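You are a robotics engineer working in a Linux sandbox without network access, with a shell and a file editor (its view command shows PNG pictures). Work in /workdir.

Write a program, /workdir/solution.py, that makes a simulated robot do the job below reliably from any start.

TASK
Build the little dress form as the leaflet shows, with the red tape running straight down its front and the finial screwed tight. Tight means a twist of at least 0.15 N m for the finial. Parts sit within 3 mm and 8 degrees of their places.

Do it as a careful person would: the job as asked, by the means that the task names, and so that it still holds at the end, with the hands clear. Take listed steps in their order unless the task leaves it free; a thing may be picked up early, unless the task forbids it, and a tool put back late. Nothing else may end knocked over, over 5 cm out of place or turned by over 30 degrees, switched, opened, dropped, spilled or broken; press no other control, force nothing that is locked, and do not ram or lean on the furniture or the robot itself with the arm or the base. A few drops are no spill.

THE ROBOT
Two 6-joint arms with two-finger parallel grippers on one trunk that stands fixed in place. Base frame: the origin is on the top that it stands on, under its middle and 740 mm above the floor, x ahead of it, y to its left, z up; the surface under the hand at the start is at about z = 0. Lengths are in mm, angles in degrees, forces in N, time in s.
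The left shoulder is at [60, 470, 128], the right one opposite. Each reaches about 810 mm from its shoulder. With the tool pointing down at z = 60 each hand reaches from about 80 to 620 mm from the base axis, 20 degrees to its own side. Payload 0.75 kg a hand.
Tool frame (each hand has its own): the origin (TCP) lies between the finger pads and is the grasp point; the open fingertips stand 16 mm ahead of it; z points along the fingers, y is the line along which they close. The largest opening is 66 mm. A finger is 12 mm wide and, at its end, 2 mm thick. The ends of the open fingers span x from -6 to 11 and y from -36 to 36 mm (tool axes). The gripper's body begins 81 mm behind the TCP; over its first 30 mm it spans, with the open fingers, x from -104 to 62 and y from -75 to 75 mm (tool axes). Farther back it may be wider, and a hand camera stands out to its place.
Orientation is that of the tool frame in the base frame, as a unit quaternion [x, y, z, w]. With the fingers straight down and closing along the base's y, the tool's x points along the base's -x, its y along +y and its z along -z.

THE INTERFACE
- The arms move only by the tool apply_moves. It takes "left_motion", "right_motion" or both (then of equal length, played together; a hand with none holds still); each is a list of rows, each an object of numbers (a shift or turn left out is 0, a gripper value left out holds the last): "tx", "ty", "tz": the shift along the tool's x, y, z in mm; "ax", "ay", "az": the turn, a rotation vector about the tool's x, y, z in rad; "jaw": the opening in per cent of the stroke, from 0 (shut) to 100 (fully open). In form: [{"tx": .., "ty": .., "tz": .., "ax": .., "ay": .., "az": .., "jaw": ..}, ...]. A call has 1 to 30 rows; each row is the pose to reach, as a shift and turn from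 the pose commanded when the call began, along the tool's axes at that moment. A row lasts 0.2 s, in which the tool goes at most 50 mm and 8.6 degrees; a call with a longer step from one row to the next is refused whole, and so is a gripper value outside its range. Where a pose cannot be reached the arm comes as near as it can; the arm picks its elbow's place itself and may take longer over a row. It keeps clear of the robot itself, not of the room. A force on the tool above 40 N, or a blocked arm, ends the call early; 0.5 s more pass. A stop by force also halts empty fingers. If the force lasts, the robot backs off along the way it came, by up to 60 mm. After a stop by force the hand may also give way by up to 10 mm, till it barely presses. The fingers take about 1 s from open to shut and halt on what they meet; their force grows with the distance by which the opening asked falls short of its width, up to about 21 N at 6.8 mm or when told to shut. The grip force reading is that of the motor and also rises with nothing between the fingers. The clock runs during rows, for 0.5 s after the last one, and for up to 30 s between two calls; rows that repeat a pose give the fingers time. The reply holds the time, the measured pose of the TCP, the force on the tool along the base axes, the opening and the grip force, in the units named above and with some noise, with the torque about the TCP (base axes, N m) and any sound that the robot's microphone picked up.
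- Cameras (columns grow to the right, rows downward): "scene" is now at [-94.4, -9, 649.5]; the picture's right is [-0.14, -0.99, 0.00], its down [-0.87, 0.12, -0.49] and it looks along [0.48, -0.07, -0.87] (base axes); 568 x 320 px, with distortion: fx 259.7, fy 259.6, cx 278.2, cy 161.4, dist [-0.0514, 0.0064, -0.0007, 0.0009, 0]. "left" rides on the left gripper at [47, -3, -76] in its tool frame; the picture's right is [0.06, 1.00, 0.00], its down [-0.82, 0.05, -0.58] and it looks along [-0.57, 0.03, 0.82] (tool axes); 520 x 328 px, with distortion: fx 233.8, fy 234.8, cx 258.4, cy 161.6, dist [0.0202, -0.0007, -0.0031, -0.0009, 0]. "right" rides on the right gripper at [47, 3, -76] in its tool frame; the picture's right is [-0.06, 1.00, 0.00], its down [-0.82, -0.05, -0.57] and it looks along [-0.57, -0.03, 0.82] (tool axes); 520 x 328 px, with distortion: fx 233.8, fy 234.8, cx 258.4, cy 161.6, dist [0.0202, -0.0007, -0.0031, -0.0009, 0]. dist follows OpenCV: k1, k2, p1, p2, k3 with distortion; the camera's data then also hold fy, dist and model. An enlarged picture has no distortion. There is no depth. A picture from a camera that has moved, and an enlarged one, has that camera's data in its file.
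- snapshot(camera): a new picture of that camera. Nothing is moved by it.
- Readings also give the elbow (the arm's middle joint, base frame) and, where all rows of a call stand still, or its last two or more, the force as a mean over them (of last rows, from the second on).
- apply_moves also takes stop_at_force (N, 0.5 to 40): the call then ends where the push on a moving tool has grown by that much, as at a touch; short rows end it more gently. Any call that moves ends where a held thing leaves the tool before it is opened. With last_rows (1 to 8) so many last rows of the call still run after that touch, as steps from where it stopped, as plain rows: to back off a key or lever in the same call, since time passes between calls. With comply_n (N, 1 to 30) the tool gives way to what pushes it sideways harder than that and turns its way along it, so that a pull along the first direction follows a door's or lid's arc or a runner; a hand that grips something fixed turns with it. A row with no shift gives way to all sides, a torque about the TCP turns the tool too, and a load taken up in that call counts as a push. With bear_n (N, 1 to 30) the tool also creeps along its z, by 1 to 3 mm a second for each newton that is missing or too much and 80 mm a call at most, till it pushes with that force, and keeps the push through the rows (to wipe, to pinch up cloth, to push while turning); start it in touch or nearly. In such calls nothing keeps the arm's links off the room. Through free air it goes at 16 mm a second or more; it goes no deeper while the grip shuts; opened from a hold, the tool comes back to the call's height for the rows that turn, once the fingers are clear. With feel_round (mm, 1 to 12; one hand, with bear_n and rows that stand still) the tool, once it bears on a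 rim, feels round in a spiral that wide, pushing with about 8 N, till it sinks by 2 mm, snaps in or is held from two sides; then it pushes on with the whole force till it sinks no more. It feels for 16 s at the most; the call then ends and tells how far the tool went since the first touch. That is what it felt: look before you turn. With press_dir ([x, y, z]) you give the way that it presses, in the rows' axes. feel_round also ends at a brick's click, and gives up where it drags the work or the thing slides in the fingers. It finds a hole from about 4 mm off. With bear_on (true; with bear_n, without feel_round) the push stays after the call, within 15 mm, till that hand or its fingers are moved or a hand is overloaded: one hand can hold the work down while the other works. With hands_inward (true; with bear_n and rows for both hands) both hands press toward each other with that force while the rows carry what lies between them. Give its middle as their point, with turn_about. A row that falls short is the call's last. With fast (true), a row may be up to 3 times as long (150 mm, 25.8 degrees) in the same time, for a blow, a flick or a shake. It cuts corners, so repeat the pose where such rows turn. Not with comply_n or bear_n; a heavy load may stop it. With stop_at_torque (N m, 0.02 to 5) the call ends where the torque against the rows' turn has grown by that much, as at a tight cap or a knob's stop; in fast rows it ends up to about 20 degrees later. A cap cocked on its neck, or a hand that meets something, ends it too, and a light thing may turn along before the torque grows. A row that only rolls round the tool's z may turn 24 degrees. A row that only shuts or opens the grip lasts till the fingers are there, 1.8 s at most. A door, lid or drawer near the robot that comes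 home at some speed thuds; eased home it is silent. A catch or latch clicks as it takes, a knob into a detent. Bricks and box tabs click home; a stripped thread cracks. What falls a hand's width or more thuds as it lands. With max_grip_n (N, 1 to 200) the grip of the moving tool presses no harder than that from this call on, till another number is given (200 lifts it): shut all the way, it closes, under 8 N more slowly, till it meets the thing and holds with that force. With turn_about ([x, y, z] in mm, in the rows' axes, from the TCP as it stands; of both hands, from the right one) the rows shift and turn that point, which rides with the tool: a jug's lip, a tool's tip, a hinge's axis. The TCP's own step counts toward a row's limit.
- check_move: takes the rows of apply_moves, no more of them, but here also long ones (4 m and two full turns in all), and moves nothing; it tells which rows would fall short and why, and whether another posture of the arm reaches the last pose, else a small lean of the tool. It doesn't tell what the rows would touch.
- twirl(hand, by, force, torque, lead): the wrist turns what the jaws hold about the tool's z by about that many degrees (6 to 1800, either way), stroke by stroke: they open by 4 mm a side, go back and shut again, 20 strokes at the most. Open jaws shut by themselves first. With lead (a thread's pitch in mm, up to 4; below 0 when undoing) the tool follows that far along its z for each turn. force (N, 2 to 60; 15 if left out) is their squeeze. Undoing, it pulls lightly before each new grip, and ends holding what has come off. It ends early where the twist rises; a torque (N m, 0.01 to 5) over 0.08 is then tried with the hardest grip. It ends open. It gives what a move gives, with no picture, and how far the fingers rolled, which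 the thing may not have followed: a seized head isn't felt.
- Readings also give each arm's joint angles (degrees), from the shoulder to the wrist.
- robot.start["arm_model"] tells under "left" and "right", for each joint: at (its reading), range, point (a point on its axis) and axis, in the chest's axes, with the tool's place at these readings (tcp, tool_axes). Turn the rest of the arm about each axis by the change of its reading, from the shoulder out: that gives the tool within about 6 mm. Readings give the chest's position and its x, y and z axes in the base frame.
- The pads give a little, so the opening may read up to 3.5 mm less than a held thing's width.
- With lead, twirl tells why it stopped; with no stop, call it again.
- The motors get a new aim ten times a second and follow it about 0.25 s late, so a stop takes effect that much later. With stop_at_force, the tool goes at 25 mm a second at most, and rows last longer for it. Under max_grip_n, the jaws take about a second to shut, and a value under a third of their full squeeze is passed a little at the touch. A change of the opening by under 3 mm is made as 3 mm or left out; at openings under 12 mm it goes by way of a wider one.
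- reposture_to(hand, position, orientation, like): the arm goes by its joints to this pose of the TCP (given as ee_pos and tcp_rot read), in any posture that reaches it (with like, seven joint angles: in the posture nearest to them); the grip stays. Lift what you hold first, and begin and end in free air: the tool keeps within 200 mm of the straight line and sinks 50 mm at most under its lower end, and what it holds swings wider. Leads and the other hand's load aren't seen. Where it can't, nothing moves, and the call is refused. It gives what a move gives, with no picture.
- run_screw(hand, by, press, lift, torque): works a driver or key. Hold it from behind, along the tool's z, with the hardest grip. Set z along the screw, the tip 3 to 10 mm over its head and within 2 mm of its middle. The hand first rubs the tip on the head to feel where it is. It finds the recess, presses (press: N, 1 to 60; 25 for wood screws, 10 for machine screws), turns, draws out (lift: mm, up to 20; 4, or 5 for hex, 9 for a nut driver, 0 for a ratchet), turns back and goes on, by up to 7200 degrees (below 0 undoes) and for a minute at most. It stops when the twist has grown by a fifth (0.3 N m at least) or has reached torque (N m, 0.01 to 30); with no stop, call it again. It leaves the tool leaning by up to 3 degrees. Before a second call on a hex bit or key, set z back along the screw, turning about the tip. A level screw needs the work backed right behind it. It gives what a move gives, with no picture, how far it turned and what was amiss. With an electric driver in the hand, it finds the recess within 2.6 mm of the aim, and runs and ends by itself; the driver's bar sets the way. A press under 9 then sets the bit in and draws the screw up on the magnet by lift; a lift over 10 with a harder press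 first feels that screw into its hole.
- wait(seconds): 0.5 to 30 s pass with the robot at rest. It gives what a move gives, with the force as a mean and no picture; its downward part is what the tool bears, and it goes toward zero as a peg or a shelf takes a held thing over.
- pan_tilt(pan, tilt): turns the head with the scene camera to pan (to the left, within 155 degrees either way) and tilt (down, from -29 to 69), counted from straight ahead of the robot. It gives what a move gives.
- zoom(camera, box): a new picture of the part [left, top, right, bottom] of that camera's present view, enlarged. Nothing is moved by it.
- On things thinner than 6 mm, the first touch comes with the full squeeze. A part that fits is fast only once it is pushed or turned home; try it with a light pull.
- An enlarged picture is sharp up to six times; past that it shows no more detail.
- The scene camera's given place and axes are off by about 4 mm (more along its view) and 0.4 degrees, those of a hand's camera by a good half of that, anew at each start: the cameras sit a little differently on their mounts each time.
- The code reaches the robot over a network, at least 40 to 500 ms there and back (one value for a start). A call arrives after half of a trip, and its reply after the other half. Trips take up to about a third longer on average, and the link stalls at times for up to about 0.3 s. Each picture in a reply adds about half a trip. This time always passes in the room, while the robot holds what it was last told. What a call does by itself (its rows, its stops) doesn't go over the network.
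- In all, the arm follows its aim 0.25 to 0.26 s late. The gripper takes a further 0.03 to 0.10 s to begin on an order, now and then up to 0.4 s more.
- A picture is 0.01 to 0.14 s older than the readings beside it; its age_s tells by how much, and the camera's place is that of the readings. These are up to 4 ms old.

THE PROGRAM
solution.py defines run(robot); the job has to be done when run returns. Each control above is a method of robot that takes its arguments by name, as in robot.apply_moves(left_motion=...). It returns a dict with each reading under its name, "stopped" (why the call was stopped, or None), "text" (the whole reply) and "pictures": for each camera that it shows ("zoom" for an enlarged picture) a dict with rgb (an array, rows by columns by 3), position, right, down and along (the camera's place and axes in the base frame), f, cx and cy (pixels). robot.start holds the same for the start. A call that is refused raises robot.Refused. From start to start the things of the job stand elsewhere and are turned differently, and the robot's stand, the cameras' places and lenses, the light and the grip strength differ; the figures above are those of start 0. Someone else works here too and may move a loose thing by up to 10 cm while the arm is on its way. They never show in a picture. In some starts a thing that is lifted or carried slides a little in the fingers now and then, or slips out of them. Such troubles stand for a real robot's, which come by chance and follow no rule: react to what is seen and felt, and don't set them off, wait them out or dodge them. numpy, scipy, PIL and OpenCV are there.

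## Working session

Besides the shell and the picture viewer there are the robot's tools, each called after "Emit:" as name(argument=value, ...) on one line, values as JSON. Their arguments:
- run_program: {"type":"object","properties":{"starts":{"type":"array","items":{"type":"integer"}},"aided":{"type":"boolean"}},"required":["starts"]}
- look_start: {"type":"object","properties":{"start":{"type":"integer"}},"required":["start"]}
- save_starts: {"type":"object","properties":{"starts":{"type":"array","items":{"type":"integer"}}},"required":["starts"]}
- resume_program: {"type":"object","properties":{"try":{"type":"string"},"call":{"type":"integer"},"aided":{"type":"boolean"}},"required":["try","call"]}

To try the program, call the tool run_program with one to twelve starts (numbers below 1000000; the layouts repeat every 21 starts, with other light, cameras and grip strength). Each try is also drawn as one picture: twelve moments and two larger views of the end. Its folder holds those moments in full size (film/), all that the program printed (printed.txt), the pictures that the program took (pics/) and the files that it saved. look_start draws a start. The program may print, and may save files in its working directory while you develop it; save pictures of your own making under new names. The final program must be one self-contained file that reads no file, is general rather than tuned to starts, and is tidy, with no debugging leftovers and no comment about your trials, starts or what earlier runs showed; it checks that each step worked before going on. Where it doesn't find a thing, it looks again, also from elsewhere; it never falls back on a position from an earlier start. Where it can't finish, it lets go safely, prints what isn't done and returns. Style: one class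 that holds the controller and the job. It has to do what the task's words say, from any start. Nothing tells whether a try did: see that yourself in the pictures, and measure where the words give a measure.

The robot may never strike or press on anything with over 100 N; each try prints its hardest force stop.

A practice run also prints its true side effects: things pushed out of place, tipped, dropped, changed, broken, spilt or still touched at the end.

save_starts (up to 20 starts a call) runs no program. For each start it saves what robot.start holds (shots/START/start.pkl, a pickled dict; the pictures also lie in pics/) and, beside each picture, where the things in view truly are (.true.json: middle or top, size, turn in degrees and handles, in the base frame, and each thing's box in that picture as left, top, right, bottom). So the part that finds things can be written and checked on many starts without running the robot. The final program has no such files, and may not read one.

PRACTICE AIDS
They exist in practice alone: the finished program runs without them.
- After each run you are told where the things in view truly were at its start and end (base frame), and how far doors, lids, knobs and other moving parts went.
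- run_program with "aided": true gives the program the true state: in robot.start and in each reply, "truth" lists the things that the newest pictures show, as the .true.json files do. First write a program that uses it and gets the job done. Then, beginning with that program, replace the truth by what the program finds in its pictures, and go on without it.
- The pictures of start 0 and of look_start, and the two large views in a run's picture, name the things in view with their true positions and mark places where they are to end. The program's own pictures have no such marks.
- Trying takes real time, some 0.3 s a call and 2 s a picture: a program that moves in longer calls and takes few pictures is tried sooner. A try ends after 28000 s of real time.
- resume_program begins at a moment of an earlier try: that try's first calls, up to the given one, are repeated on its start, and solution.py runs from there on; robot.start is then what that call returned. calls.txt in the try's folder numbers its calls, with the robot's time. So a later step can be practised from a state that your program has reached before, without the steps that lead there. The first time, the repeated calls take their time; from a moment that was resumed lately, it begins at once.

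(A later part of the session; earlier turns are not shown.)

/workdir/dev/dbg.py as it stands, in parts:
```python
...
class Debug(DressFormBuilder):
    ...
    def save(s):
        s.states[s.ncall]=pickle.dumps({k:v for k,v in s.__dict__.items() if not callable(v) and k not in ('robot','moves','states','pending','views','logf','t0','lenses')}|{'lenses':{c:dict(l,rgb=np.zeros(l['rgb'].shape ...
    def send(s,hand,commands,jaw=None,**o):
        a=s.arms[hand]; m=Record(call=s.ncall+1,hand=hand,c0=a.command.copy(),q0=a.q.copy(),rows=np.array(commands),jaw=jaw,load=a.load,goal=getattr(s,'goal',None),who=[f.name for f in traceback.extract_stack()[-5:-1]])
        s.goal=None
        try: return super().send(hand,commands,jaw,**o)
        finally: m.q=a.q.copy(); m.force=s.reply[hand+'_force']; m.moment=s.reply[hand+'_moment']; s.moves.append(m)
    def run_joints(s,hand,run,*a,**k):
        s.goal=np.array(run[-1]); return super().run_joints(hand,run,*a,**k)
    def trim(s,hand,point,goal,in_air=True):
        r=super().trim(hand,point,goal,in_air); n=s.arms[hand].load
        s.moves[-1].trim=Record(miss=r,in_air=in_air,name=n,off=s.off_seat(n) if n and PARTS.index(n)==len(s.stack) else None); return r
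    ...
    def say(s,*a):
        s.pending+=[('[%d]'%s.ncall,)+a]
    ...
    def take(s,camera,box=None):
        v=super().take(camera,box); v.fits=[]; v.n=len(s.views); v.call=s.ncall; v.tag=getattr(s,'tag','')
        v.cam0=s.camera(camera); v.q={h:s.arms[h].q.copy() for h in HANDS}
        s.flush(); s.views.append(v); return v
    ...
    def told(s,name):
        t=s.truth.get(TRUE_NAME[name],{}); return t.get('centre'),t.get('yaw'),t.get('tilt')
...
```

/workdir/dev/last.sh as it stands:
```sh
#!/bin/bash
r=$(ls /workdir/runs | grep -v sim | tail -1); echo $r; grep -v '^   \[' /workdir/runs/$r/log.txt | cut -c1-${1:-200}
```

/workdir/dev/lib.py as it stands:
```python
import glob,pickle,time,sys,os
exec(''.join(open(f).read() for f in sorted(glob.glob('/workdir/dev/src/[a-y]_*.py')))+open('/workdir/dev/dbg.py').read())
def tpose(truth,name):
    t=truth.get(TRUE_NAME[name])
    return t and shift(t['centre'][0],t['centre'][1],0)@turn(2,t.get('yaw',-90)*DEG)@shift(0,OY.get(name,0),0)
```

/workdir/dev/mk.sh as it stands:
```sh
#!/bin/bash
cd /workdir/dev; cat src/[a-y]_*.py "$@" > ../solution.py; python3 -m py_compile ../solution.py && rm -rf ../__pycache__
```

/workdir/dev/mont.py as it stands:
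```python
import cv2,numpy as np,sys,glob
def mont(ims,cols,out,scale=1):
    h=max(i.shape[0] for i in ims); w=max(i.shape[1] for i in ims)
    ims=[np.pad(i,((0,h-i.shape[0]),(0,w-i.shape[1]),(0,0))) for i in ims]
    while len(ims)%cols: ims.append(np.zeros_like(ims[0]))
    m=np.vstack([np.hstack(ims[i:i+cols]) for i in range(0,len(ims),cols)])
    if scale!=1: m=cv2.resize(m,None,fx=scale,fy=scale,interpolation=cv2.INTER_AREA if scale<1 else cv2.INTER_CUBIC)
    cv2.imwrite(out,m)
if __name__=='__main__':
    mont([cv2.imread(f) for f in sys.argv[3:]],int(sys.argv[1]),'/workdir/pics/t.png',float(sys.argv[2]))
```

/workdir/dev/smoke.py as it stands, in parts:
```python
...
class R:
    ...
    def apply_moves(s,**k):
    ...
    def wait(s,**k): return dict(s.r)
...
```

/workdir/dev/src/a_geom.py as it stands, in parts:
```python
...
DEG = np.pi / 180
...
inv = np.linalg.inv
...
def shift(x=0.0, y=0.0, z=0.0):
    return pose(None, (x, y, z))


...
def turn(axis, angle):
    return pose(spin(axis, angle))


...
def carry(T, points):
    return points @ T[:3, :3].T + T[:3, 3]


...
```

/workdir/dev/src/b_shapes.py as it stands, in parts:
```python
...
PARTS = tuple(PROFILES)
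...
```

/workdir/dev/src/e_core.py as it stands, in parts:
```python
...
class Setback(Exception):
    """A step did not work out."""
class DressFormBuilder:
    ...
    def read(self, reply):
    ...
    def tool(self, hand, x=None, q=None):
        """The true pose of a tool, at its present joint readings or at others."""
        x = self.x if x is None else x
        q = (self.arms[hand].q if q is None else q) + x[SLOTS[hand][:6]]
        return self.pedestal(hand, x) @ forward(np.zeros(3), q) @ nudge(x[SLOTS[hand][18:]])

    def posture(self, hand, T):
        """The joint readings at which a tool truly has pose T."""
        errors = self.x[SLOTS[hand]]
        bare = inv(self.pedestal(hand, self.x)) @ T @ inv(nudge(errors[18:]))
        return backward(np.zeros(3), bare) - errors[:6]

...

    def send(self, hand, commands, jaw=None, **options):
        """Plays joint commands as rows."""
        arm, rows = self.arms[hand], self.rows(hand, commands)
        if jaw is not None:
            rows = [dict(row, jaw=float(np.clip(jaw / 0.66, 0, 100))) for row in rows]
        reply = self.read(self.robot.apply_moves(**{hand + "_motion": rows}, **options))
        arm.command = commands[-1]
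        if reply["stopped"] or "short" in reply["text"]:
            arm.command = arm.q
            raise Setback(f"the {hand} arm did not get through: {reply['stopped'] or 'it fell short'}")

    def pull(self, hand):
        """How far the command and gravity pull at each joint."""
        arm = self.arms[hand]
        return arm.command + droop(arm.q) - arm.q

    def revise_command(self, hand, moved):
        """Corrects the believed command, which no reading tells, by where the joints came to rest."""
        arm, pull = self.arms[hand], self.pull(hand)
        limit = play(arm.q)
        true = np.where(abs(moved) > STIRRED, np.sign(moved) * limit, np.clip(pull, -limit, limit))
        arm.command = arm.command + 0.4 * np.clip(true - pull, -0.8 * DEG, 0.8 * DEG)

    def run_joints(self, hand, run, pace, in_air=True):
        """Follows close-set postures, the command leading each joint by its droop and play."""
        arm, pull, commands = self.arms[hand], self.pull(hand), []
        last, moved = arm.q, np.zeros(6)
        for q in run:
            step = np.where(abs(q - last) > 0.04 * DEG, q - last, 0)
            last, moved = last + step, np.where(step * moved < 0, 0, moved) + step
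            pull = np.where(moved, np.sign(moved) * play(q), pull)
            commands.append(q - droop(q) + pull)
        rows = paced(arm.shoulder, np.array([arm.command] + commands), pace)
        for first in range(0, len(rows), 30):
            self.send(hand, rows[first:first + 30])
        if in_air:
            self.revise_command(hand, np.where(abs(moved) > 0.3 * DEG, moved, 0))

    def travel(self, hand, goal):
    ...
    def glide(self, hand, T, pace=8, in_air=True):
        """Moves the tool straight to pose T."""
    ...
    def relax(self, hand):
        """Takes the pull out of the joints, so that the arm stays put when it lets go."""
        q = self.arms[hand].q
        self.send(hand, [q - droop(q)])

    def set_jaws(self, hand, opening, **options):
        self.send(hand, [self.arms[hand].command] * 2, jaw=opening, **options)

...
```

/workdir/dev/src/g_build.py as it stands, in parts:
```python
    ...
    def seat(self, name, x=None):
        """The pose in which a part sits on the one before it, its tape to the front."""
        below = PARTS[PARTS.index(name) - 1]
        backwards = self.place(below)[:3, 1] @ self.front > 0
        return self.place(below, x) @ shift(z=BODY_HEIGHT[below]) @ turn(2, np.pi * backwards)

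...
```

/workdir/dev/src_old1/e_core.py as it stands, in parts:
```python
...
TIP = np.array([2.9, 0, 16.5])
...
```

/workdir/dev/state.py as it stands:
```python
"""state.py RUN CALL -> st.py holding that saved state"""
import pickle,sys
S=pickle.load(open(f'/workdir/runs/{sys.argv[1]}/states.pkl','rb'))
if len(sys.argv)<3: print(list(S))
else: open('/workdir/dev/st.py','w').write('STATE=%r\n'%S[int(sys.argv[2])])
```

```bash
cd /workdir/dev; ./last.sh 260
```

```text
038_start3
[542] 41 [-0.8  0.5  4.9] [-2.5, -9.4, -3.8] [0.16, 0.1, 0.03] 25.2
[543] 81 [-0.5  0.1  4.9] [-0.5, -1.2, 1.0] [0.05, 0.08, 0.06] 25.2
[544] 121 [0.2 0.4 4.7] [-3.3, -11.0, -6.6] [0.23, -0.13, 0.03] 25.2
[545] 161 [-0.4 -2.7  4.4] [-0.3, 1.8, -1.4] [0.25, -0.09, 0.03] 25.2
[546] foo[180.0, -50.0, 17.0]-90.0 hip[182.0, -51.0, 120.0]-98.0 sho[180.0, -51.0, 249.0]-105.0 fin[181.0, -51.0, 294.0]168.0 {'size': [27.0, 27.0, 29.0], 'yaw': 168.0, 'tilt': 0, 'foot_top_z': [279.0, 309.0]}
[550] foo[180.0, -50.0, 17.0]-90.0 hip[182.0, -50.0, 120.0]-97.0 sho[179.0, -50.0, 249.0]-105.0 fin[180.0, -50.0, 294.0]169.0 {'size': [27.0, 27.0, 29.0], 'yaw': 169.0, 'tilt': 0, 'foot_top_z': [279.0, 308.0]}
[555] foo[180.0, -50.0, 17.0]-90.0 hip[181.0, -50.0, 120.0]-97.0 sho[178.0, -49.0, 249.0]-105.0 fin[179.0, -49.0, 294.0]169.0 {'size': [27.0, 27.0, 29.0], 'yaw': 169.0, 'tilt': 0, 'foot_top_z': [279.0, 309.0]}
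[556] -115 [ 0.5 -0.7  3.9] [1.4, 4.3, -0.6] [0.12, -0.05, 0.05] 25.2
[557] -75 [-0.1 -0.6  4. ] [1.5, 4.5, 0.8] [0.07, -0.01, 0.07] 25.2
[558] -35 [-0.1 -1.   3.8] [1.3, 2.8, -0.1] [0.18, -0.03, 0.04] 25.2
[559] 5 [-0.3  0.7  3.8] [-1.7, -6.1, -0.4] [0.12, 0.09, 0.07] 25.2
[560] 44 [-1.   0.1  3.7] [-2.8, -10.9, -0.8] [0.23, -0.09, 0.02] 25.2
[561] 84 [0.  0.4 3.6] [-2.6, -11.4, -0.7] [0.24, -0.12, 0.04] 25.2
[562] 124 [0.6 0.3 3.6] [0.0, 0.2, 1.9] [-0.05, 0.06, 0.05] 25.2
[563] 164 [ 0.  -0.5  3.3] [0.4, 0.3, -2.4] [0.16, -0.13, 0.02] 25.2
[564] foo[180.0, -50.0, 17.0]-90.0 hip[182.0, -51.0, 120.0]-98.0 sho[180.0, -51.0, 249.0]-106.0 fin[181.0, -52.0, 293.0]-150.0 {'size': [27.0, 27.0, 29.0], 'yaw': -150.0, 'tilt': 1, 'foot_top_z': [279.0, 308.0]}
[568] foo[180.0, -50.0, 17.0]-90.0 hip[182.0, -50.0, 120.0]-97.0 sho[179.0, -50.0, 249.0]-104.0 fin[180.0, -50.0, 293.0]-149.0 {'size': [27.0, 27.0, 29.0], 'yaw': -149.0, 'tilt': 0, 'foot_top_z': [279.0, 308.0]}
[573] foo[180.0, -50.0, 17.0]-90.0 hip[182.0, -50.0, 120.0]-97.0 sho[180.0, -50.0, 249.0]-104.0 fin[180.0, -51.0, 293.0]-149.0 {'size': [27.0, 27.0, 29.0], 'yaw': -149.0, 'tilt': 0, 'foot_top_z': [279.0, 308.0]}
[574] -115 [-0.6 -1.3  3.2] [-0.2, -2.5, -2.6] [0.22, -0.09, 0.04] 25.2
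[575] -75 [-1.4 -1.3  3. ] [1.8, 7.2, 4.1] [-0.22, 0.01, 0.05] 25.2
[576] -35 [-0.8  0.1  3.1] [-2.8, -10.3, -6.1] [0.17, -0.02, 0.03] 25.2
[577] 4 [-1.   0.2  2.8] [-3.6, -10.9, -6.3] [0.18, -0.07, 0.04] 25.2
[578] 44 [-0.4  0.3  3. ] [-2.4, -7.3, -4.6] [0.17, -0.05, 0.07] 25.2
[579] 83 [-1.1 -1.6  1.9] [-0.2, 1.3, -2.7] [0.38, -0.11, 0.0] 25.2
[580] 123 [-0.2 -0.   1.5] [3.4, 10.6, 5.3] [0.01, -0.08, 0.07] 25.2
[581] 163 [ 0.7 -0.5  1.5] [1.3, 5.8, 1.1] [0.09, -0.08, 0.02] 25.2
[582] foo[180.0, -50.0, 17.0]-90.0 hip[182.0, -51.0, 120.0]-98.0 sho[181.0, -52.0, 249.0]-105.0 fin[182.0, -53.0, 292.0]-104.0 {'size': [27.0, 27.0, 29.0], 'yaw': -104.0, 'tilt': 1, 'foot_top_z': [278.0, 307.0]}
[586] foo[180.0, -50.0, 17.0]-90.0 hip[182.0, -50.0, 120.0]-97.0 sho[179.0, -50.0, 249.0]-105.0 fin[180.0, -50.0, 292.0]-103.0 {'size': [27.0, 27.0, 29.0], 'yaw': -103.0, 'tilt': 0, 'foot_top_z': [278.0, 307.0]}
[591] foo[180.0, -50.0, 17.0]-90.0 hip[182.0, -50.0, 120.0]-97.0 sho[179.0, -50.0, 249.0]-105.0 fin[180.0, -50.0, 292.0]-103.0 {'size': [27.0, 27.0, 29.0], 'yaw': -103.0, 'tilt': 0, 'foot_top_z': [278.0, 307.0]}
[592] -114 [-0.  -1.2  1.5] [3.0, 10.6, 8.0] [-0.28, -0.02, 0.01] 25.2
[593] -74 [-0.7 -0.1  1.5] [-2.9, -10.2, 0.5] [0.15, -0.13, 0.03] 25.2
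[594] -34 [-1.2 -0.3  1.5] [-2.9, -11.1, -1.5] [0.25, 0.02, 0.05] 25.2
[595] 6 [-0.1  1.3  1.3] [0.8, 5.3, 8.4] [-0.22, 0.16, 0.01] 25.2
[596] 45 [-1.1 -0.   1. ] [-3.3, -6.9, -0.1] [0.15, 0.07, 0.07] 25.2
[597] 85 [-0.6 -0.4  0.9] [-0.5, 0.8, 0.4] [0.18, 0.07, 0.05] 25.2
[598] 125 [-0.1  0.   0.7] [2.9, 10.7, 6.2] [0.0, -0.04, 0.08] 25.2
[599] foo[180.0, -50.0, 17.0]-90.0 hip[182.0, -50.0, 120.0]-98.0 sho[181.0, -50.0, 249.0]-106.0 fin[183.0, -51.0, 292.0]-22.0 {'size': [27.0, 27.0, 29.0], 'yaw': -22.0, 'tilt': 1, 'foot_top_z': [277.0, 306.0]}
[603] foo[180.0, -50.0, 17.0]-90.0 hip[182.0, -50.0, 120.0]-97.0 sho[179.0, -49.0, 249.0]-105.0 fin[180.0, -49.0, 291.0]-21.0 {'size': [27.0, 27.0, 29.0], 'yaw': -21.0, 'tilt': 0, 'foot_top_z': [277.0, 306.0]}
[608] foo[180.0, -50.0, 17.0]-90.0 hip[182.0, -50.0, 120.0]-97.0 sho[180.0, -49.0, 249.0]-105.0 fin[180.0, -50.0, 291.0]-21.0 {'size': [27.0, 27.0, 29.0], 'yaw': -21.0, 'tilt': 0, 'foot_top_z': [277.0, 306.0]}
[609] -114 [-0.2  1.1 -0.3] [-1.1, -1.9, 1.5] [0.04, -0.09, 0.07] 25.2
[610] -74 [-0.2  0.3 -0.6] [-1.9, -10.0, -0.1] [0.2, -0.08, 0.06] 25.2
[611] -34 [ 0.9 -1.1 -0.7] [-3.4, -10.6, -0.4] [0.19, 0.1, 0.04] 25.2
[612] 6 [ 0.2  0.5 -0.5] [-1.3, -4.9, -0.2] [0.1, -0.09, 0.03] 25.2
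[613] 45 [ 0.4 -0.9 -0.8] [4.1, 11.4, 8.1] [-0.24, 0.1, 0.08] 25.2
[614] 85 [-0.4 -1.1 -1.1] [-0.7, -1.1, 0.0] [0.21, -0.04, 0.02] 25.2
[615] 125 [-0.6  0.1 -1.1] [1.0, 6.2, 2.0] [0.03, -0.02, 0.03] 25.2
[616] foo[180.0, -50.0, 17.0]-90.0 hip[182.0, -50.0, 120.0]-98.0 sho[180.0, -49.0, 249.0]-106.0 fin[180.0, -49.0, 291.0]59.0 {'size': [27.0, 27.0, 29.0], 'yaw': 59.0, 'tilt': 0, 'foot_top_z': [276.0, 305.0]}
[620] foo[180.0, -50.0, 17.0]-90.0 hip[182.0, -50.0, 120.0]-97.0 sho[179.0, -49.0, 249.0]-105.0 fin[180.0, -49.0, 291.0]60.0 {'size': [27.0, 27.0, 29.0], 'yaw': 60.0, 'tilt': 0, 'foot_top_z': [276.0, 305.0]}
[625] foo[180.0, -50.0, 17.0]-90.0 hip[182.0, -50.0, 120.0]-97.0 sho[179.0, -49.0, 249.0]-105.0 fin[180.0, -49.0, 291.0]60.0 {'size': [27.0, 27.0, 29.0], 'yaw': 60.0, 'tilt': 0, 'foot_top_z': [276.0, 305.0]}
[626] -114 [-0.7 -0.1 -0.9] [-2.8, -10.7, 0.6] [0.19, 0.04, 0.07] 25.2
[627] -75 [-0.4  0.2 -1. ] [-1.5, -5.0, -0.2] [-0.27, -0.02, 0.03] 25.2
[628] -35 [ 0.6 -0.2 -1.3] [-3.7, -10.7, 0.4] [0.25, -0.11, 0.02] 25.2
[629] 5 [-0.2 -0.4 -3.5] [1.9, 6.0, 2.5] [-0.1, -0.07, 0.03] 25.2
[630] 44 [-0.8 -0.9 -3.4] [-0.9, 0.3, 1.2] [0.2, -0.13, 0.03] 25.2
[631] 84 [-0.1 -0.4 -3.6] [3.9, 11.8, 6.8] [-0.3, 0.03, 0.03] 25.2
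[632] 124 [-0.9 -0.  -3.8] [2.4, 5.8, 2.2] [0.11, -0.05, 0.05] 25.2
[633] 164 [-0.7 -0.4 -4. ] [1.9, 5.1, 1.0] [0.15, -0.04, 0.06] 25.2
[634] foo[180.0, -50.0, 17.0]-90.0 hip[182.0, -50.0, 120.0]-98.0 sho[179.0, -49.0, 249.0]-105.0 fin[180.0, -49.0, 290.0]103.0 {'size': [27.0, 27.0, 29.0], 'yaw': 103.0, 'tilt': 0, 'foot_top_z': [275.0, 304.0]}
[638] foo[180.0, -50.0, 17.0]-90.0 hip[182.0, -50.0, 120.0]-98.0 sho[179.0, -49.0, 249.0]-105.0 fin[180.0, -49.0, 290.0]103.0 {'size': [27.0, 27.0, 29.0], 'yaw': 103.0, 'tilt': 0, 'foot_top_z': [275.0, 304.0]}
[643] foo[180.0, -50.0, 17.0]-90.0 hip[182.0, -50.0, 120.0]-98.0 sho[179.0, -49.0, 249.0]-105.0 fin[180.0, -49.0, 290.0]103.0 {'size': [27.0, 27.0, 29.0], 'yaw': 103.0, 'tilt': 0, 'foot_top_z': [275.0, 304.0]}
[644] -115 [-0.8 -0.3 -4.2] [-2.8, -10.4, -0.5] [0.25, -0.1, 0.02] 25.2
[645] -75 [-0.2  0.1 -4.2] [-3.7, -10.5, -1.2] [0.26, -0.11, 0.02] 25.2
[646] -35 [ 0.2 -0.4 -4.2] [-1.6, -7.6, 0.5] [0.1, -0.1, 0.05] 25.2
[647] 4 [-0.2 -0.2 -5.4] [3.1, 12.7, 8.1] [-0.22, -0.01, 0.03] 25.2
[648] 44 [-0.1 -0.3 -5.3] [2.2, 8.5, 4.3] [-0.16, -0.03, 0.05] 25.2
[649] 84 [-0.7 -1.1 -5.2] [0.7, 0.4, 0.4] [0.14, -0.09, 0.03] 25.2
[650] 124 [-1.  -0.3 -5.2] [2.9, 8.7, 5.8] [-0.12, 0.09, 0.07] 25.2
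[651] 165 [-1.1  0.4 -5.2] [-2.5, -9.9, 0.0] [0.13, -0.05, 0.05] 25.2
[652] foo[180.0, -50.0, 17.0]-90.0 hip[182.0, -49.0, 120.0]-99.0 sho[179.0, -48.0, 249.0]-108.0 fin[179.0, -48.0, 289.0]145.0 {'size': [27.0, 27.0, 29.0], 'yaw': 145.0, 'tilt': 1, 'foot_top_z': [274.0, 304.0]}
[656] foo[180.0, -50.0, 17.0]-90.0 hip[180.0, -49.0, 120.0]-97.0 sho[173.0, -48.0, 249.0]-105.0 fin[179.0, -48.0, 289.0]145.0 {'size': [27.0, 27.0, 29.0], 'yaw': 145.0, 'tilt': 1, 'foot_top_z': [274.0, 304.0]}
[658] SOUND {'heard': 'thud'}
[661] foo[180.0, -50.0, 17.0]-90.0 hip[295.0, 3.0, 27.0]-65.0 sho[393.0, 121.0, 20.0]-12.0 fin[402.0, 159.0, 13.0]153.0 {'size': [27.0, 27.0, 29.0], 'yaw': 153.0, 'tilt': 99, 'foot_top_z': [-7.0, 34.0]}
[662] -115 [ 0.3 -0.4 -6.4] [0.1, -1.8, 0.6] [-0.16, 0.02, 0.01] 0.0
[663] -75 [ 0.6 -0.  -7.3] [-0.4, -3.3, -0.2] [-0.15, 0.05, 0.04] 0.0
[664] -35 [ 0.1  0.2 -8.8] [4.1, 12.7, 6.1] [-0.19, 0.0, 0.0] 0.0
[665] 4 [  0.   -0.1 -10.5] [3.9, 10.7, 5.5] [-0.17, -0.03, 0.03] 0.0
[666] 44 [ -0.5  -0.9 -12.5] [-0.5, -0.4, -4.5] [0.14, -0.14, 0.02] 0.0
[667] 84 [ -0.3   0.4 -14.2] [3.3, 11.1, 5.5] [-0.17, 0.03, 0.03] 0.0
[668] 124 [ -0.4  -2.5 -14.9] [1.6, 7.1, 3.6] [0.07, -0.02, 0.04] 0.0
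[669] 165 [  0.2   0.6 -16.3] [0.8, 1.4, 2.3] [-0.15, 0.1, 0.02] 0.0
[670] foo[180.0, -50.0, 17.0]-90.0 hip[295.0, 3.0, 27.0]-65.0 sho[393.0, 121.0, 20.0]-12.0 fin[402.0, 159.0, 13.0]153.0 {'size': [27.0, 27.0, 29.0], 'yaw': 153.0, 'tilt': 99, 'foot_top_z': [-7.0, 34.0]}
[674] foo[180.0, -50.0, 17.0]-90.0 hip[295.0, 3.0, 27.0]-65.0 sho[393.0, 121.0, 20.0]-12.0 fin[402.0, 159.0, 13.0]153.0 {'size': [27.0, 27.0, 29.0], 'yaw': 153.0, 'tilt': 99, 'foot_top_z': [-7.0, 34.0]}
[680] foo[180.0, -50.0, 17.0]-90.0 hip[295.0, 3.0, 27.0]-65.0 sho[393.0, 121.0, 20.0]-12.0 fin[402.0, 159.0, 13.0]153.0 {'size': [27.0, 27.0, 29.0], 'yaw': 153.0, 'tilt': 99, 'foot_top_z': [-7.0, 34.0]}
[680] time 431.5310537815094
```

```bash
cd /workdir/dev; python3 - <<'E'
p='src/e_core.py'; s=open(p).read()
old=s[s.index("    def send("):s.index("    def pull(")]
new='''    def send(self, hand, commands, jaw=None, **options):
        """Plays joint commands as rows; True if they were ended by the torque that was to end them."""
        arm, rows = self.arms[hand], self.rows(hand, commands)
        if jaw is not None:
            rows = [dict(row, jaw=float(np.clip(jaw / 0.66, 0, 100))) for row in rows]
        reply = self.read(self.robot.apply_moves(**{hand + "_motion": rows}, **options))
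        arm.command = commands[-1]
        if reply["stopped"] or "short" in reply["text"]:
            arm.command = arm.q
            self.say("STOP", reply["stopped"], "|", reply["text"][:200])
            if not (reply["stopped"] and "stop_at_torque" in options):
                raise Setback(f"the {hand} arm did not get through: {reply['stopped'] or 'it fell short'}")
        return bool(reply["stopped"])

'''
s=s.replace(old,new)
s=s.replace("def run_joints(self, hand, run, pace, in_air=True):","def run_joints(self, hand, run, pace, in_air=True, **options):")
s=s.replace("""            self.send(hand, rows[first:first + 30])
        if in_air:
            self.revise_command(hand, np.where(abs(moved) > 0.3 * DEG, moved, 0))
""","""            if self.send(hand, rows[first:first + 30], **options):
                return True
        if in_air:
            self.revise_command(hand, np.where(abs(moved) > 0.3 * DEG, moved, 0))
        return False
""")
open(p,'w').write(s)
E
cat > e14.py <<'E'
def tell(s):
    s.take('scene'); s.say(' '.join('%s%s'%(n[:3],s.told(n)[1]) for n in PARTS),s.told('shoulder')[0],s.told('finial')[0],s.truth['finial']['foot_top_z'])
def work(s):
    h='right'; a=s.arms[h]; name='finial'; axis=shift(*s.seat(name)[:3,3])
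    tw=lambda:round(float(-np.dot(s.reply[h+'_moment'],s.tool(h)[:3,2])),3)
    def helix(by,air=False,pace=35,**o):
        T=s.tool(h); T=shift(*(axis[:3,3]+[0,0,9]-carry(T,TIP)))@T
        run=[s.posture(h,axis@turn(2,-u*by*DEG)@inv(axis)@T) for u in np.linspace(0,1,41)[1:]]
        return s.run_joints(h,np.array(run),pace,air,**o)
    s.glide(h,shift(z=8)@s.tool(h)); helix(-(a.q[5]/DEG+155),True)
    for stroke in range(4):
        s.trim(h,TIP,axis[:3,3]+[0,0,9]); s.set_jaws(h,0)
        r=helix(150-a.q[5]/DEG,stop_at_torque=0.08); s.say(round(a.q[5]/DEG),tw(),s.reply[h+'_grasp_force']); tell(s)
        if r: break
        s.relax(h); s.set_jaws(h,a.opening+5); s.set_jaws(h,a.opening+12); helix(-(a.q[5]/DEG+155),True)
    s.save()
    for k in range(25):
        s.send(h,[a.command+[0,0,0,0,0,1.5*DEG]]*3); s.say(round(a.q[5]/DEG,1),round((a.command-a.q)[5]/DEG,2),tw())
        if k%3==2: tell(s)
        if tw()>0.4: break
    s.say(s.reply['text'])
    for k in range(10):
        s.send(h,[a.command-[0,0,0,0,0,3*DEG]]*2); s.say(round(a.q[5]/DEG,1),round((a.command-a.q)[5]/DEG,2),tw()); tell(s)
E
python3 state.py 038_start3; python3 state.py 038_start3 639; ./mk.sh dbg.py st.py e14.py
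```

```text
[551, 569, 587, 604, 621, 639, 657, 675, 680]
```

Emit:
resume_program(try="038_start3", call=639, aided=true)

```text
start 3: the program ran to its end; ended at 1104 s after 71 calls; force stops 0; side effects: df finial is still touched; picture: runs/039_start3/film.png
truly, at the start (base frame, mm): turned column middle [247.0, 211.0, 32.0], turned -164.0 degrees; hem plate middle [3.0, -173.0, 14.0], turned 78.0 degrees; hip section middle [345.0, -90.0, 30.0], turned 148.0 degrees; waist section middle [138.0, -238.0, 26.0], turned 137.0 degrees; bust section middle [124.0, 134.0, 25.0], turned -21.0 degrees; shoulder section middle [351.0, -385.0, 33.0], turned 94.0 degrees; neck piece middle [73.0, -327.0, 9.0], turned -179.0 degrees; neck cap middle [341.0, 68.0, 5.0], turned 111.0 degrees; finial middle [61.0, 289.0, 15.0], turned -166.0 degrees; leaflet middle [498.0, 201.0, 133.0], turned -85.0 degrees; iron foot middle [180.0, -50.0, 17.0], turned -90.0 degrees
truly, at the end (base frame, mm): turned column middle [180.0, -50.0, 54.0], turned -88.0 degrees; hem plate middle [180.0, -50.0, 88.0], turned 94.0 degrees; hip section middle [182.0, -50.0, 120.0], turned -89.0 degrees; waist section middle [180.0, -50.0, 164.0], turned -89.0 degrees; bust section middle [177.0, -50.0, 203.0], turned -86.0 degrees; shoulder section middle [179.0, -50.0, 251.0], turned -84.0 degrees; neck piece middle [179.0, -50.0, 258.0], turned 49.0 degrees; neck cap middle [179.0, -49.0, 271.0], turned 82.0 degrees; finial middle [179.0, -50.0, 290.0], turned -26.0 degrees; iron foot middle [180.0, -50.0, 17.0], turned -90.0 degrees; leaflet middle [498.0, 201.0, 133.0], turned -85.0 degrees
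```

```bash
cd /workdir/dev; ./last.sh 330
```

```text
039_start3
[646] 149 0.08 22.2
[647] foo-90.0 col-93.0 hem85.0 hip-98.0 wai-100.0 bus-103.0 sho-105.0 nec28.0 cap61.0 fin159.0 [180.0, -49.0, 249.0] [180.0, -49.0, 289.0] [275.0, 304.0]
[656] STOP stopped in row 11 (right hand): the torque grew by the amount asked; the commanded pose is now the measured one | time_s: 1061.4
left_ee_pos: [260.7, 472.7, 299.9]
left_tcp_rot: [0.004, 1.0, 0.004, -0.002]
left_force: [0.4, -0.1, 1.2]
left_moment: [-0.02, -0.05, -0.02]
left_opening: 66.0
left_grasp_force: 0.0
lef
[656] 60 0.067 21.9
[657] foo-90.0 col-93.0 hem84.0 hip-99.0 wai-102.0 bus-106.0 sho-109.0 nec24.0 cap57.0 fin-44.0 [179.0, -50.0, 249.0] [180.0, -50.0, 288.0] [274.0, 303.0]
[658] 60.0 1.04 0.142
[659] 61.5 1.03 0.15
[660] 63.0 1.12 0.201
[661] foo-90.0 col-93.0 hem83.0 hip-101.0 wai-104.0 bus-108.0 sho-112.0 nec21.0 cap54.0 fin-47.0 [179.0, -49.0, 249.0] [179.0, -50.0, 288.0] [274.0, 303.0]
[662] 64.2 1.35 0.2
[663] 65.9 1.22 0.125
[664] 67.5 1.03 0.233
[665] foo-90.0 col-94.0 hem82.0 hip-101.0 wai-105.0 bus-109.0 sho-113.0 nec20.0 cap53.0 fin-50.0 [179.0, -49.0, 249.0] [180.0, -49.0, 288.0] [274.0, 303.0]
[666] 69.0 1.06 0.225
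[667] 70.1 1.52 0.23
[668] 71.6 1.44 0.194
[669] foo-90.0 col-94.0 hem82.0 hip-102.0 wai-106.0 bus-110.0 sho-114.0 nec19.0 cap52.0 fin-53.0 [178.0, -49.0, 249.0] [179.0, -49.0, 289.0] [274.0, 303.0]
[670] 73.2 1.37 0.25
[671] 74.8 1.29 0.24
[672] 76.3 1.27 0.225
[673] foo-90.0 col-94.0 hem82.0 hip-102.0 wai-106.0 bus-111.0 sho-115.0 nec19.0 cap51.0 fin-56.0 [178.0, -49.0, 249.0] [179.0, -49.0, 289.0] [274.0, 303.0]
[674] 78.0 1.09 0.22
[675] 79.2 1.36 0.222
[676] 81.1 0.96 0.151
[677] foo-90.0 col-93.0 hem83.0 hip-101.0 wai-105.0 bus-108.0 sho-112.0 nec22.0 cap54.0 fin-53.0 [179.0, -49.0, 249.0] [180.0, -49.0, 289.0] [274.0, 303.0]
[678] 82.8 0.76 0.044
[679] 84.3 0.76 0.065
[680] 85.9 0.69 0.066
[681] foo-90.0 col-93.0 hem84.0 hip-99.0 wai-102.0 bus-105.0 sho-108.0 nec26.0 cap59.0 fin-49.0 [179.0, -48.0, 249.0] [180.0, -48.0, 288.0] [274.0, 303.0]
[682] 87.2 0.87 0.123
[683] 88.8 0.79 0.135
[684] 90.4 0.71 0.095
[685] foo-90.0 col-93.0 hem83.0 hip-100.0 wai-103.0 bus-107.0 sho-110.0 nec23.0 cap56.0 fin-51.0 [179.0, -48.0, 249.0] [180.0, -48.0, 289.0] [274.0, 303.0]
[686] 91.6 0.96 0.165
[687] 93.1 0.97 0.185
[688] 94.4 1.22 0.18
[689] foo-90.0 col-93.0 hem83.0 hip-101.0 wai-105.0 bus-109.0 sho-112.0 nec21.0 cap54.0 fin-54.0 [179.0, -48.0, 250.0] [180.0, -48.0, 289.0] [275.0, 304.0]
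[690] 96.0 1.03 0.187
[690] time_s: 1092.5
left_ee_pos: [260.7, 472.7, 299.9]
left_tcp_rot: [0.004, 1.0, 0.004, -0.002]
left_force: [-0.6, 0.0, -0.1]
left_mean force: [0.3, 0.04, 0.09]
left_moment: [-0.06, 0.01, 0.02]
left_opening: 66.0
left_grasp_force: 0.1
left_joint angles: [-0.3, -28.0, 0.0, 102.8, -0.5, 105.4, -0.9]
left_elbow: [-28.0, 469.8, 421.1]
right_ee_pos: [184.6, -49.6, 301.9]
right_tcp_rot: [0.196, 0.981, -0.003, -0.012]
right_force: [-0.6, -2.6, 0.3]
right_mean force: [0.01, -2.52, 0.41]
right_moment: [-0.1, 0.06, 0.19]
right_opening: 25.5
right_grasp_force: 22.1
right_joint angles: [72.9, 20.9, 0.0, 46.8, 1.5, 112.8, 96.0]
right_elbow: [107.9, -315.0, 387.0]
right joints allow a turn about the tool's z of: [70.0, -270.0]
chest position: [0.1, -0.0, 128.1]
chest axes: [[1.0, 0.0, 0.0], [0.0, 1.0, 0.0], [0.0, 0.0, 1.0]]
head pan, tilt: [-0.1, 68.0]
[691] 93.8 0.26 0.105
[692] foo-90.0 col-93.0 hem83.0 hip-100.0 wai-104.0 bus-107.0 sho-111.0 nec23.0 cap55.0 fin-53.0 [180.0, -49.0, 251.0] [180.0, -48.0, 290.0] [275.0, 305.0]
[693] 90.6 0.51 0.051
[694] foo-90.0 col-93.0 hem84.0 hip-99.0 wai-102.0 bus-105.0 sho-107.0 nec26.0 cap58.0 fin-49.0 [179.0, -49.0, 251.0] [180.0, -49.0, 290.0] [275.0, 305.0]
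[695] 88.0 0.12 -0.035
[696] foo-90.0 col-92.0 hem85.0 hip-98.0 wai-100.0 bus-102.0 sho-105.0 nec29.0 cap61.0 fin-47.0 [179.0, -48.0, 250.0] [180.0, -48.0, 289.0] [274.0, 304.0]
[697] 84.9 0.15 0.014
[698] foo-90.0 col-92.0 hem85.0 hip-97.0 wai-100.0 bus-102.0 sho-102.0 nec32.0 cap64.0 fin-44.0 [179.0, -49.0, 250.0] [180.0, -48.0, 289.0] [274.0, 304.0]
[699] 82.2 -0.18 -0.027
[700] foo-90.0 col-92.0 hem85.0 hip-97.0 wai-99.0 bus-101.0 sho-99.0 nec34.0 cap67.0 fin-41.0 [180.0, -49.0, 250.0] [180.0, -49.0, 289.0] [274.0, 304.0]
[701] 79.2 -0.16 0.029
[702] foo-90.0 col-92.0 hem87.0 hip-96.0 wai-98.0 bus-98.0 sho-96.0 nec38.0 cap70.0 fin-38.0 [179.0, -49.0, 250.0] [180.0, -49.0, 289.0] [274.0, 304.0]
[703] 76.1 -0.01 0.044
[704] foo-90.0 col-91.0 hem89.0 hip-93.0 wai-96.0 bus-95.0 sho-93.0 nec40.0 cap73.0 fin-35.0 [179.0, -49.0, 250.0] [180.0, -49.0, 289.0] [274.0, 304.0]
[705] 73.2 -0.1 -0.028
[706] foo-90.0 col-91.0 hem90.0 hip-92.0 wai-94.0 bus-92.0 sho-90.0 nec43.0 cap76.0 fin-32.0 [179.0, -49.0, 250.0] [180.0, -49.0, 289.0] [274.0, 304.0]
[707] 70.0 0.09 -0.005
[708] foo-90.0 col-91.0 hem91.0 hip-91.0 wai-92.0 bus-89.0 sho-87.0 nec46.0 cap79.0 fin-29.0 [179.0, -50.0, 251.0] [180.0, -50.0, 290.0] [275.0, 305.0]
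[709] 67.2 -0.17 -0.058
[710] foo-90.0 col-88.0 hem94.0 hip-89.0 wai-89.0 bus-87.0 sho-84.0 nec49.0 cap82.0 fin-26.0 [179.0, -50.0, 251.0] [179.0, -50.0, 290.0] [275.0, 305.0]
[710] time 212.5994348526001
```

```bash
cd /workdir/dev; sed -i 's/self.say("STOP", reply\["stopped"\], "|", reply\["text"\]\[:200\])/self.say("STOP", reply["stopped"] or [l for l in reply["text"].split("\\n") if "short" in l])/' src/e_core.py; cat > e15.py <<'E'
def tell(s):
    s.take('scene'); s.say(' '.join('%s%s'%(n[:3],s.told(n)[1]) for n in PARTS[:7]),s.told('shoulder')[0],s.told('finial')[0],'REL',s.told('finial')[1]-s.told('shoulder')[1])
def work(s):
    h='right'; a=s.arms[h]; name='finial'; axis=shift(*s.seat(name)[:3,3])
    tw=lambda:round(float(-np.dot(s.reply[h+'_moment'],s.tool(h)[:3,2])),3)
    def helix(by,z,air=False,pace=35,**o):
        T=s.tool(h); T=shift(*(axis[:3,3]+[0,0,z]-carry(T,TIP)))@T
        run=[s.posture(h,axis@turn(2,-u*by*DEG)@inv(axis)@T) for u in np.linspace(0,1,41)[1:]]
        return s.run_joints(h,np.array(run),pace,air,**o)
    def regrip(z):
        s.relax(h); s.set_jaws(h,a.opening+5); s.set_jaws(h,a.opening+12); helix(-a.q[5]/DEG,z,True)
        for _ in range(2): s.trim(h,TIP,axis[:3,3]+[0,0,z])
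        s.set_jaws(h,0); s.take(h)
    for z,pace,tq in ((9,15,0.16),(9,15,0.22),(9,35,0.22),(4.5,15,0.22),(4.5,15,0.3),(4.5,35,0.3)):
        regrip(z); o=a.opening
        r=helix(70,z,pace=pace,stop_at_torque=tq); s.say(z,pace,tq,'->',round(a.q[5]/DEG),tw(),o,a.opening,s.reply[h+'_grasp_force']); tell(s)
        L=[]
        for _ in range(4): s.read(s.robot.wait(seconds=0.5)); L.append(tw())
        s.say(L); tell(s); s.take(h); helix(-12,z,pace=15)
    regrip(6)
    r=s.read(s.robot.twirl(hand=h,by=90,force=30,torque=0.3,lead=1)); s.say([l for l in r['text'].split('\n') if not l.startswith(('left','chest','head'))],r['stopped']); tell(s)
E
python3 state.py 039_start3 710; ./mk.sh dbg.py st.py e15.py
```

```text
(no output)
```

Emit:
resume_program(try="039_start3", call=710, aided=true)

```text
start 3: the program ran to its end; ended at 1275 s after 116 calls; force stops 0; side effects: df shoulder on the floor; df neck on the floor; df cap on the floor; df finial on the floor; picture: runs/040_start3/film.png
truly, at the start (base frame, mm): turned column middle [247.0, 211.0, 32.0], turned -164.0 degrees; hem plate middle [3.0, -173.0, 14.0], turned 78.0 degrees; hip section middle [345.0, -90.0, 30.0], turned 148.0 degrees; waist section middle [138.0, -238.0, 26.0], turned 137.0 degrees; bust section middle [124.0, 134.0, 25.0], turned -21.0 degrees; shoulder section middle [351.0, -385.0, 33.0], turned 94.0 degrees; neck piece middle [73.0, -327.0, 9.0], turned -179.0 degrees; neck cap middle [341.0, 68.0, 5.0], turned 111.0 degrees; finial middle [61.0, 289.0, 15.0], turned -166.0 degrees; leaflet middle [498.0, 201.0, 133.0], turned -85.0 degrees; iron foot middle [180.0, -50.0, 17.0], turned -90.0 degrees
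truly, at the end (base frame, mm): turned column middle [66.0, 23.0, 16.0], turned -19.0 degrees; hem plate middle [73.0, -92.0, 29.0], turned 121.0 degrees; hip section middle [45.0, -109.0, 27.0], turned -59.0 degrees; waist section middle [-5.0, -133.0, 23.0], turned -69.0 degrees; bust section middle [-48.0, -155.0, 26.0], turned -63.0 degrees; shoulder section middle [-188.0, -298.0, -720.0], turned -72.0 degrees; iron foot middle [180.0, -50.0, 17.0], turned -90.0 degrees; leaflet middle [498.0, 201.0, 133.0], turned -85.0 degrees
```

```bash
cd /workdir/dev; ./last.sh 900
```

```text
040_start3
[720] 9 15 0.16 -> 69 0.137 25.5 25.5 21.8
[721] foo-90.0 col-93.0 hem83.0 hip-101.0 wai-104.0 bus-108.0 sho-112.0 [179.0, -49.0, 253.0] [180.0, -49.0, 292.0] REL 58.0
[725] [0.148, 0.137, 0.157, 0.136]
[726] foo-90.0 col-93.0 hem83.0 hip-101.0 wai-104.0 bus-108.0 sho-111.0 [179.0, -49.0, 253.0] [180.0, -49.0, 292.0] REL 57.0
[738] 9 15 0.22 -> 69 0.138 25.5 25.5 22.1
[739] foo-90.0 col-93.0 hem83.0 hip-101.0 wai-104.0 bus-108.0 sho-111.0 [180.0, -47.0, 253.0] [180.0, -48.0, 292.0] REL 57.0
[743] [0.187, 0.168, 0.177, 0.167]
[744] foo-90.0 col-93.0 hem83.0 hip-100.0 wai-104.0 bus-108.0 sho-111.0 [180.0, -47.0, 253.0] [180.0, -48.0, 292.0] REL 57.0
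[754] SOUND {'heard': 'thud'}
[755] STOP stopped in row 13 (right hand): the held thing left the tool; the commanded pose is now the measured one
[755] 9 35 0.22 -> 57 0.03 25.5 0.0 12.9
[756] foo-90.0 col129.0 hem121.0 hip-60.0 wai-70.0 bus-63.0 sho-148.0 [-163.0, -171.0, -270.0] [-133.0, -161.0, -293.0] REL 283.0
[756] SOUND {'heard': 'thud, thud'}
[760] [0.009, 0.009, -0.039, 0.018]
[761] foo-90.0 col-19.0 hem121.0 hip-59.0 wai-69.0 bus-63.0 sho-72.0 [-188.0, -298.0, -720.0] [-151.0, -286.0, -726.0] REL -12.0
[773] 4.5 15 0.22 -> 69 0.015 0.0 0.0 17.6
[774] foo-90.0 col-19.0 hem121.0 hip-59.0 wai-69.0 bus-63.0 sho-72.0 [-188.0, -298.0, -720.0] [-151.0, -286.0, -726.0] REL -12.0
[778] [0.022, 0.026, 0.033, 0.004]
[779] foo-90.0 col-19.0 hem121.0 hip-59.0 wai-69.0 bus-63.0 sho-72.0 [-188.0, -298.0, -720.0] [-151.0, -286.0, -726.0] REL -12.0
[791] 4.5 15 0.3 -> 70 0.039 0.0 0.0 16.7
[792] foo-90.0 col-19.0 hem121.0 hip-59.0 wai-69.0 bus-63.0 sho-72.0 [-188.0, -298.0, -720.0] [-151.0, -286.0, -726.0] REL -12.0
[796] [0.039, 0.028, -0.006, 0.044]
[797] foo-90.0 col-19.0 hem121.0 hip-59.0 wai-69.0 bus-63.0 sho-72.0 [-188.0, -298.0, -720.0] [-151.0, -286.0, -726.0] REL -12.0
[808] 4.5 35 0.3 -> 70 0.021 0.0 0.0 17.3
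[809] foo-90.0 col-19.0 hem121.0 hip-59.0 wai-69.0 bus-63.0 sho-72.0 [-188.0, -298.0, -720.0] [-151.0, -286.0, -726.0] REL -12.0
[813] [0.049, 0.0, 0.021, 0.032]
[814] foo-90.0 col-19.0 hem121.0 hip-59.0 wai-69.0 bus-63.0 sho-72.0 [-188.0, -298.0, -720.0] [-151.0, -286.0, -726.0] REL -12.0
[825] ['time_s: 1274.8', 'right_ee_pos: [183.5, -47.4, 298.2]', 'right_tcp_rot: [-0.597, 0.8, 0.059, -0.007]', 'right_force: [-1.3, -2.5, -0.3]', 'right_mean force: [-1.28, -2.26, -0.29]', 'right_moment: [-0.19, 0.01, 0.02]', 'right_opening: 0.0', 'right_grasp_force: 17.3', 'right_joint angles: [71.0, 17.2, 0.0, 53.4, 6.3, 106.1, -0.6]', 'right_elbow: [108.1, -332.0, 396.9]', 'fingers rolled: 0.0', 'strokes: 0', 'stopped: the jaws are shut, and hold nothing'] the jaws are shut, and hold nothing
[826] foo-90.0 col-19.0 hem121.0 hip-59.0 wai-69.0 bus-63.0 sho-72.0 [-188.0, -298.0, -720.0] [-151.0, -286.0, -726.0] REL -12.0
[826] time 169.14010548591614
```

```bash
cd /workdir/dev; grep ' right ' ../runs/040_start3/log.txt | head -6; python3 - <<'E'
import cv2
from mont import mont
mont([cv2.imread(f'../runs/040_start3/v{n:03d}.jpg')[60:420,340:700] for n in (0,3,4,7,8)],3,'/workdir/pics/t.png',1.4)
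E
python3 - <<'E'
from lib import *
for r in ('039_start3','040_start3'):
  M=pickle.load(open(f'../runs/{r}/moves.pkl','rb')); S=pickle.load(open(f'../runs/{r}/states.pkl','rb')); s=Debug.__new__(Debug); s.__dict__.update(pickle.loads(list(S.values())[-1]))
  ax=s.seat('finial')[:3,3]
  for m in M:
    if m.call<757 and (r[2]=='0' or m.call%3==0): T=s.tool('right',q=m.q); print(m.call,m.who[-2:],(carry(T,TIP)-ax).round(1),(T[:2,2]/DEG).round(1),round(m.q[5]/DEG),m.force)
E
```

```text
   [718] v 0 right finial 
   [727] v 3 right finial 
   [736] v 4 right finial 
   [745] v 7 right finial 
   [754] v 8 right finial 
   [762] v 11 right finial 
642 ['run_joints', 'run_joints'] [ 0.2 -0.5  9.2] [1.7 0.7] -155 [3.0, 12.0, 7.0]
645 ['run_joints', 'run_joints'] [0.7 0.  8.8] [-1.6 -1.3] 5 [3.4, 14.3, 6.9]
648 ['work', 'relax'] [-0.7  0.4  8.3] [0.3 1.9] 150 [-1.1, -3.6, -0.3]
651 ['run_joints', 'run_joints'] [0.6 0.6 9.1] [-1.  -1.8] -11 [-0.8, -2.1, 0.1]
654 ['work', 'set_jaws'] [-0.3 -1.1 10.1] [1.4 0.8] -155 [0.1, 1.5, -0.4]
660 ['run', 'work'] [-0.7 -1.1  9.2] [-1.4  0.2] 63 [0.1, -1.9, 0.6]
663 ['run', 'work'] [-0.9 -0.7  9.3] [-1.6  0.1] 66 [-1.8, -5.6, 0.7]
666 ['run', 'work'] [-0.3 -0.5  9.6] [-1.4  0. ] 69 [0.1, -1.2, 0.0]
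672 ['run', 'work'] [-1.  -0.   9.6] [-1.6  0.1] 76 [-1.6, -5.0, 0.1]
675 ['run', 'work'] [-0.3 -0.1  9.6] [-1.4  0. ] 79 [0.7, -1.2, 0.2]
678 ['run', 'work'] [-0.8 -0.2  9.9] [-1.5  0.1] 83 [-2.9, -10.8, -4.6]
684 ['run', 'work'] [-0.3 -0.1  9.6] [-1.5  0.2] 90 [-3.3, -10.3, -3.4]
687 ['run', 'work'] [-1.  -0.5  9.7] [-1.6  0.1] 93 [-3.1, -9.9, -3.6]
690 ['run', 'work'] [ 0.   0.1 10.6] [-1.4  0.1] 96 [-0.6, -2.6, 0.3]
693 ['run', 'work'] [ 0.  -0.5 11.1] [-1.4  0.1] 91 [-2.0, -5.7, -0.4]
699 ['run', 'work'] [ 0.2 -0.2  9.9] [-1.3  0.2] 82 [-0.7, -2.8, -0.3]
705 ['run', 'work'] [ 0.1 -0.9  9.7] [-1.2  0.2] 73 [-0.3, -3.0, 1.3]
711 ['regrip', 'relax'] [-0.1 -1.3 12.9] [-1.3  0.5] 67 [-1.4, -3.5, -5.8]
712 ['regrip', 'set_jaws'] [ 0.  -1.3 13.2] [-1.3  0.5] 67 [0.2, 1.4, -2.6]
713 ['regrip', 'set_jaws'] [ 0.4 -1.5 13.1] [-1.3  0.5] 67 [2.0, 6.0, 2.2]
714 ['run_joints', 'run_joints'] [-1.  -0.8 17.8] [-0.4  0. ] 0 [-3.8, -11.9, -8.6]
715 ['trim', 'trim'] [0.4 0.6 9.4] [-0.7 -0.5] 0 [1.9, 7.5, 6.3]
716 ['trim', 'trim'] [0.5 0.6 9.3] [-0.7 -0.5] 0 [-0.9, -0.8, -3.5]
717 ['regrip', 'set_jaws'] [0.5 0.5 9.3] [-0.7 -0.5] 0 [1.4, 4.1, 2.7]
719 ['run_joints', 'run_joints'] [ 0.9 -1.1 13.7] [-0.7  1.2] 67 [3.9, 12.5, 7.4]
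720 ['run_joints', 'run_joints'] [ 0.4 -0.8 13.7] [-0.8  1.2] 69 [5.1, 13.3, 7.0]
728 ['run_joints', 'run_joints'] [ 0.7 -1.9 13.9] [-1.   1.4] 57 [-1.3, -5.3, -4.4]
729 ['regrip', 'relax'] [ 0.8 -2.1 14.4] [-1.   1.4] 57 [0.1, -0.7, -4.0]
730 ['regrip', 'set_jaws'] [ 1.  -1.2 13.5] [-1.1  1.7] 57 [0.8, 4.7, 0.2]
731 ['regrip', 'set_jaws'] [ 2.1 -2.  13.6] [-0.9  1.6] 57 [-1.9, -3.5, -4.6]
732 ['run_joints', 'run_joints'] [-2.2 -1.8 14.7] [-1.9  0.8] 1 [-0.2, -3.2, -0.9]
733 ['trim', 'trim'] [ 2.1 -0.1  8. ] [-1.9  0.9] 0 [1.5, 4.1, 5.6]
734 ['trim', 'trim'] [0.8 0.1 7.2] [-1.9  0.6] 0 [1.9, 5.4, 4.7]
735 ['regrip', 'set_jaws'] [0.  0.3 7.1] [-1.7  0.6] 0 [1.2, 2.8, 3.5]
737 ['run_joints', 'run_joints'] [-1.8  0.1 12.1] [0.1 2.3] 67 [3.4, 12.6, 6.4]
738 ['run_joints', 'run_joints'] [-1.2  0.3 12.1] [0.3 2.4] 69 [4.0, 13.0, 7.0]
746 ['run_joints', 'run_joints'] [-0.1 -0.  12.4] [-0.2  2.8] 57 [-3.5, -9.6, -6.5]
747 ['regrip', 'relax'] [ 0.1  0.3 12.8] [-0.2  2.9] 57 [-0.2, 1.3, -0.6]
748 ['regrip', 'set_jaws'] [-0.   0.3 12.8] [-0.2  2.9] 57 [0.9, 2.4, -1.1]
749 ['regrip', 'set_jaws'] [-0.   0.3 12.8] [-0.2  2.9] 57 [0.8, 4.0, -0.5]
750 ['run_joints', 'run_joints'] [-0.1 -0.1 13.5] [-2.6  2. ] 0 [-3.3, -10.6, -7.6]
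751 ['trim', 'trim'] [-0.1 -0.2 12.4] [-2.6  2. ] 0 [2.0, 4.1, 5.6]
752 ['trim', 'trim'] [-0.5  0.6  9.8] [-2.7  1.7] 0 [2.3, 4.4, 5.6]
753 ['regrip', 'set_jaws'] [-0.2  1.1  9.2] [-2.5  1.9] 0 [3.5, 9.1, 13.9]
755 ['run_joints', 'run_joints'] [ 1.1 -0.7  9.7] [0.4 3.4] 57 [0.0, -5.5, -4.8]
```

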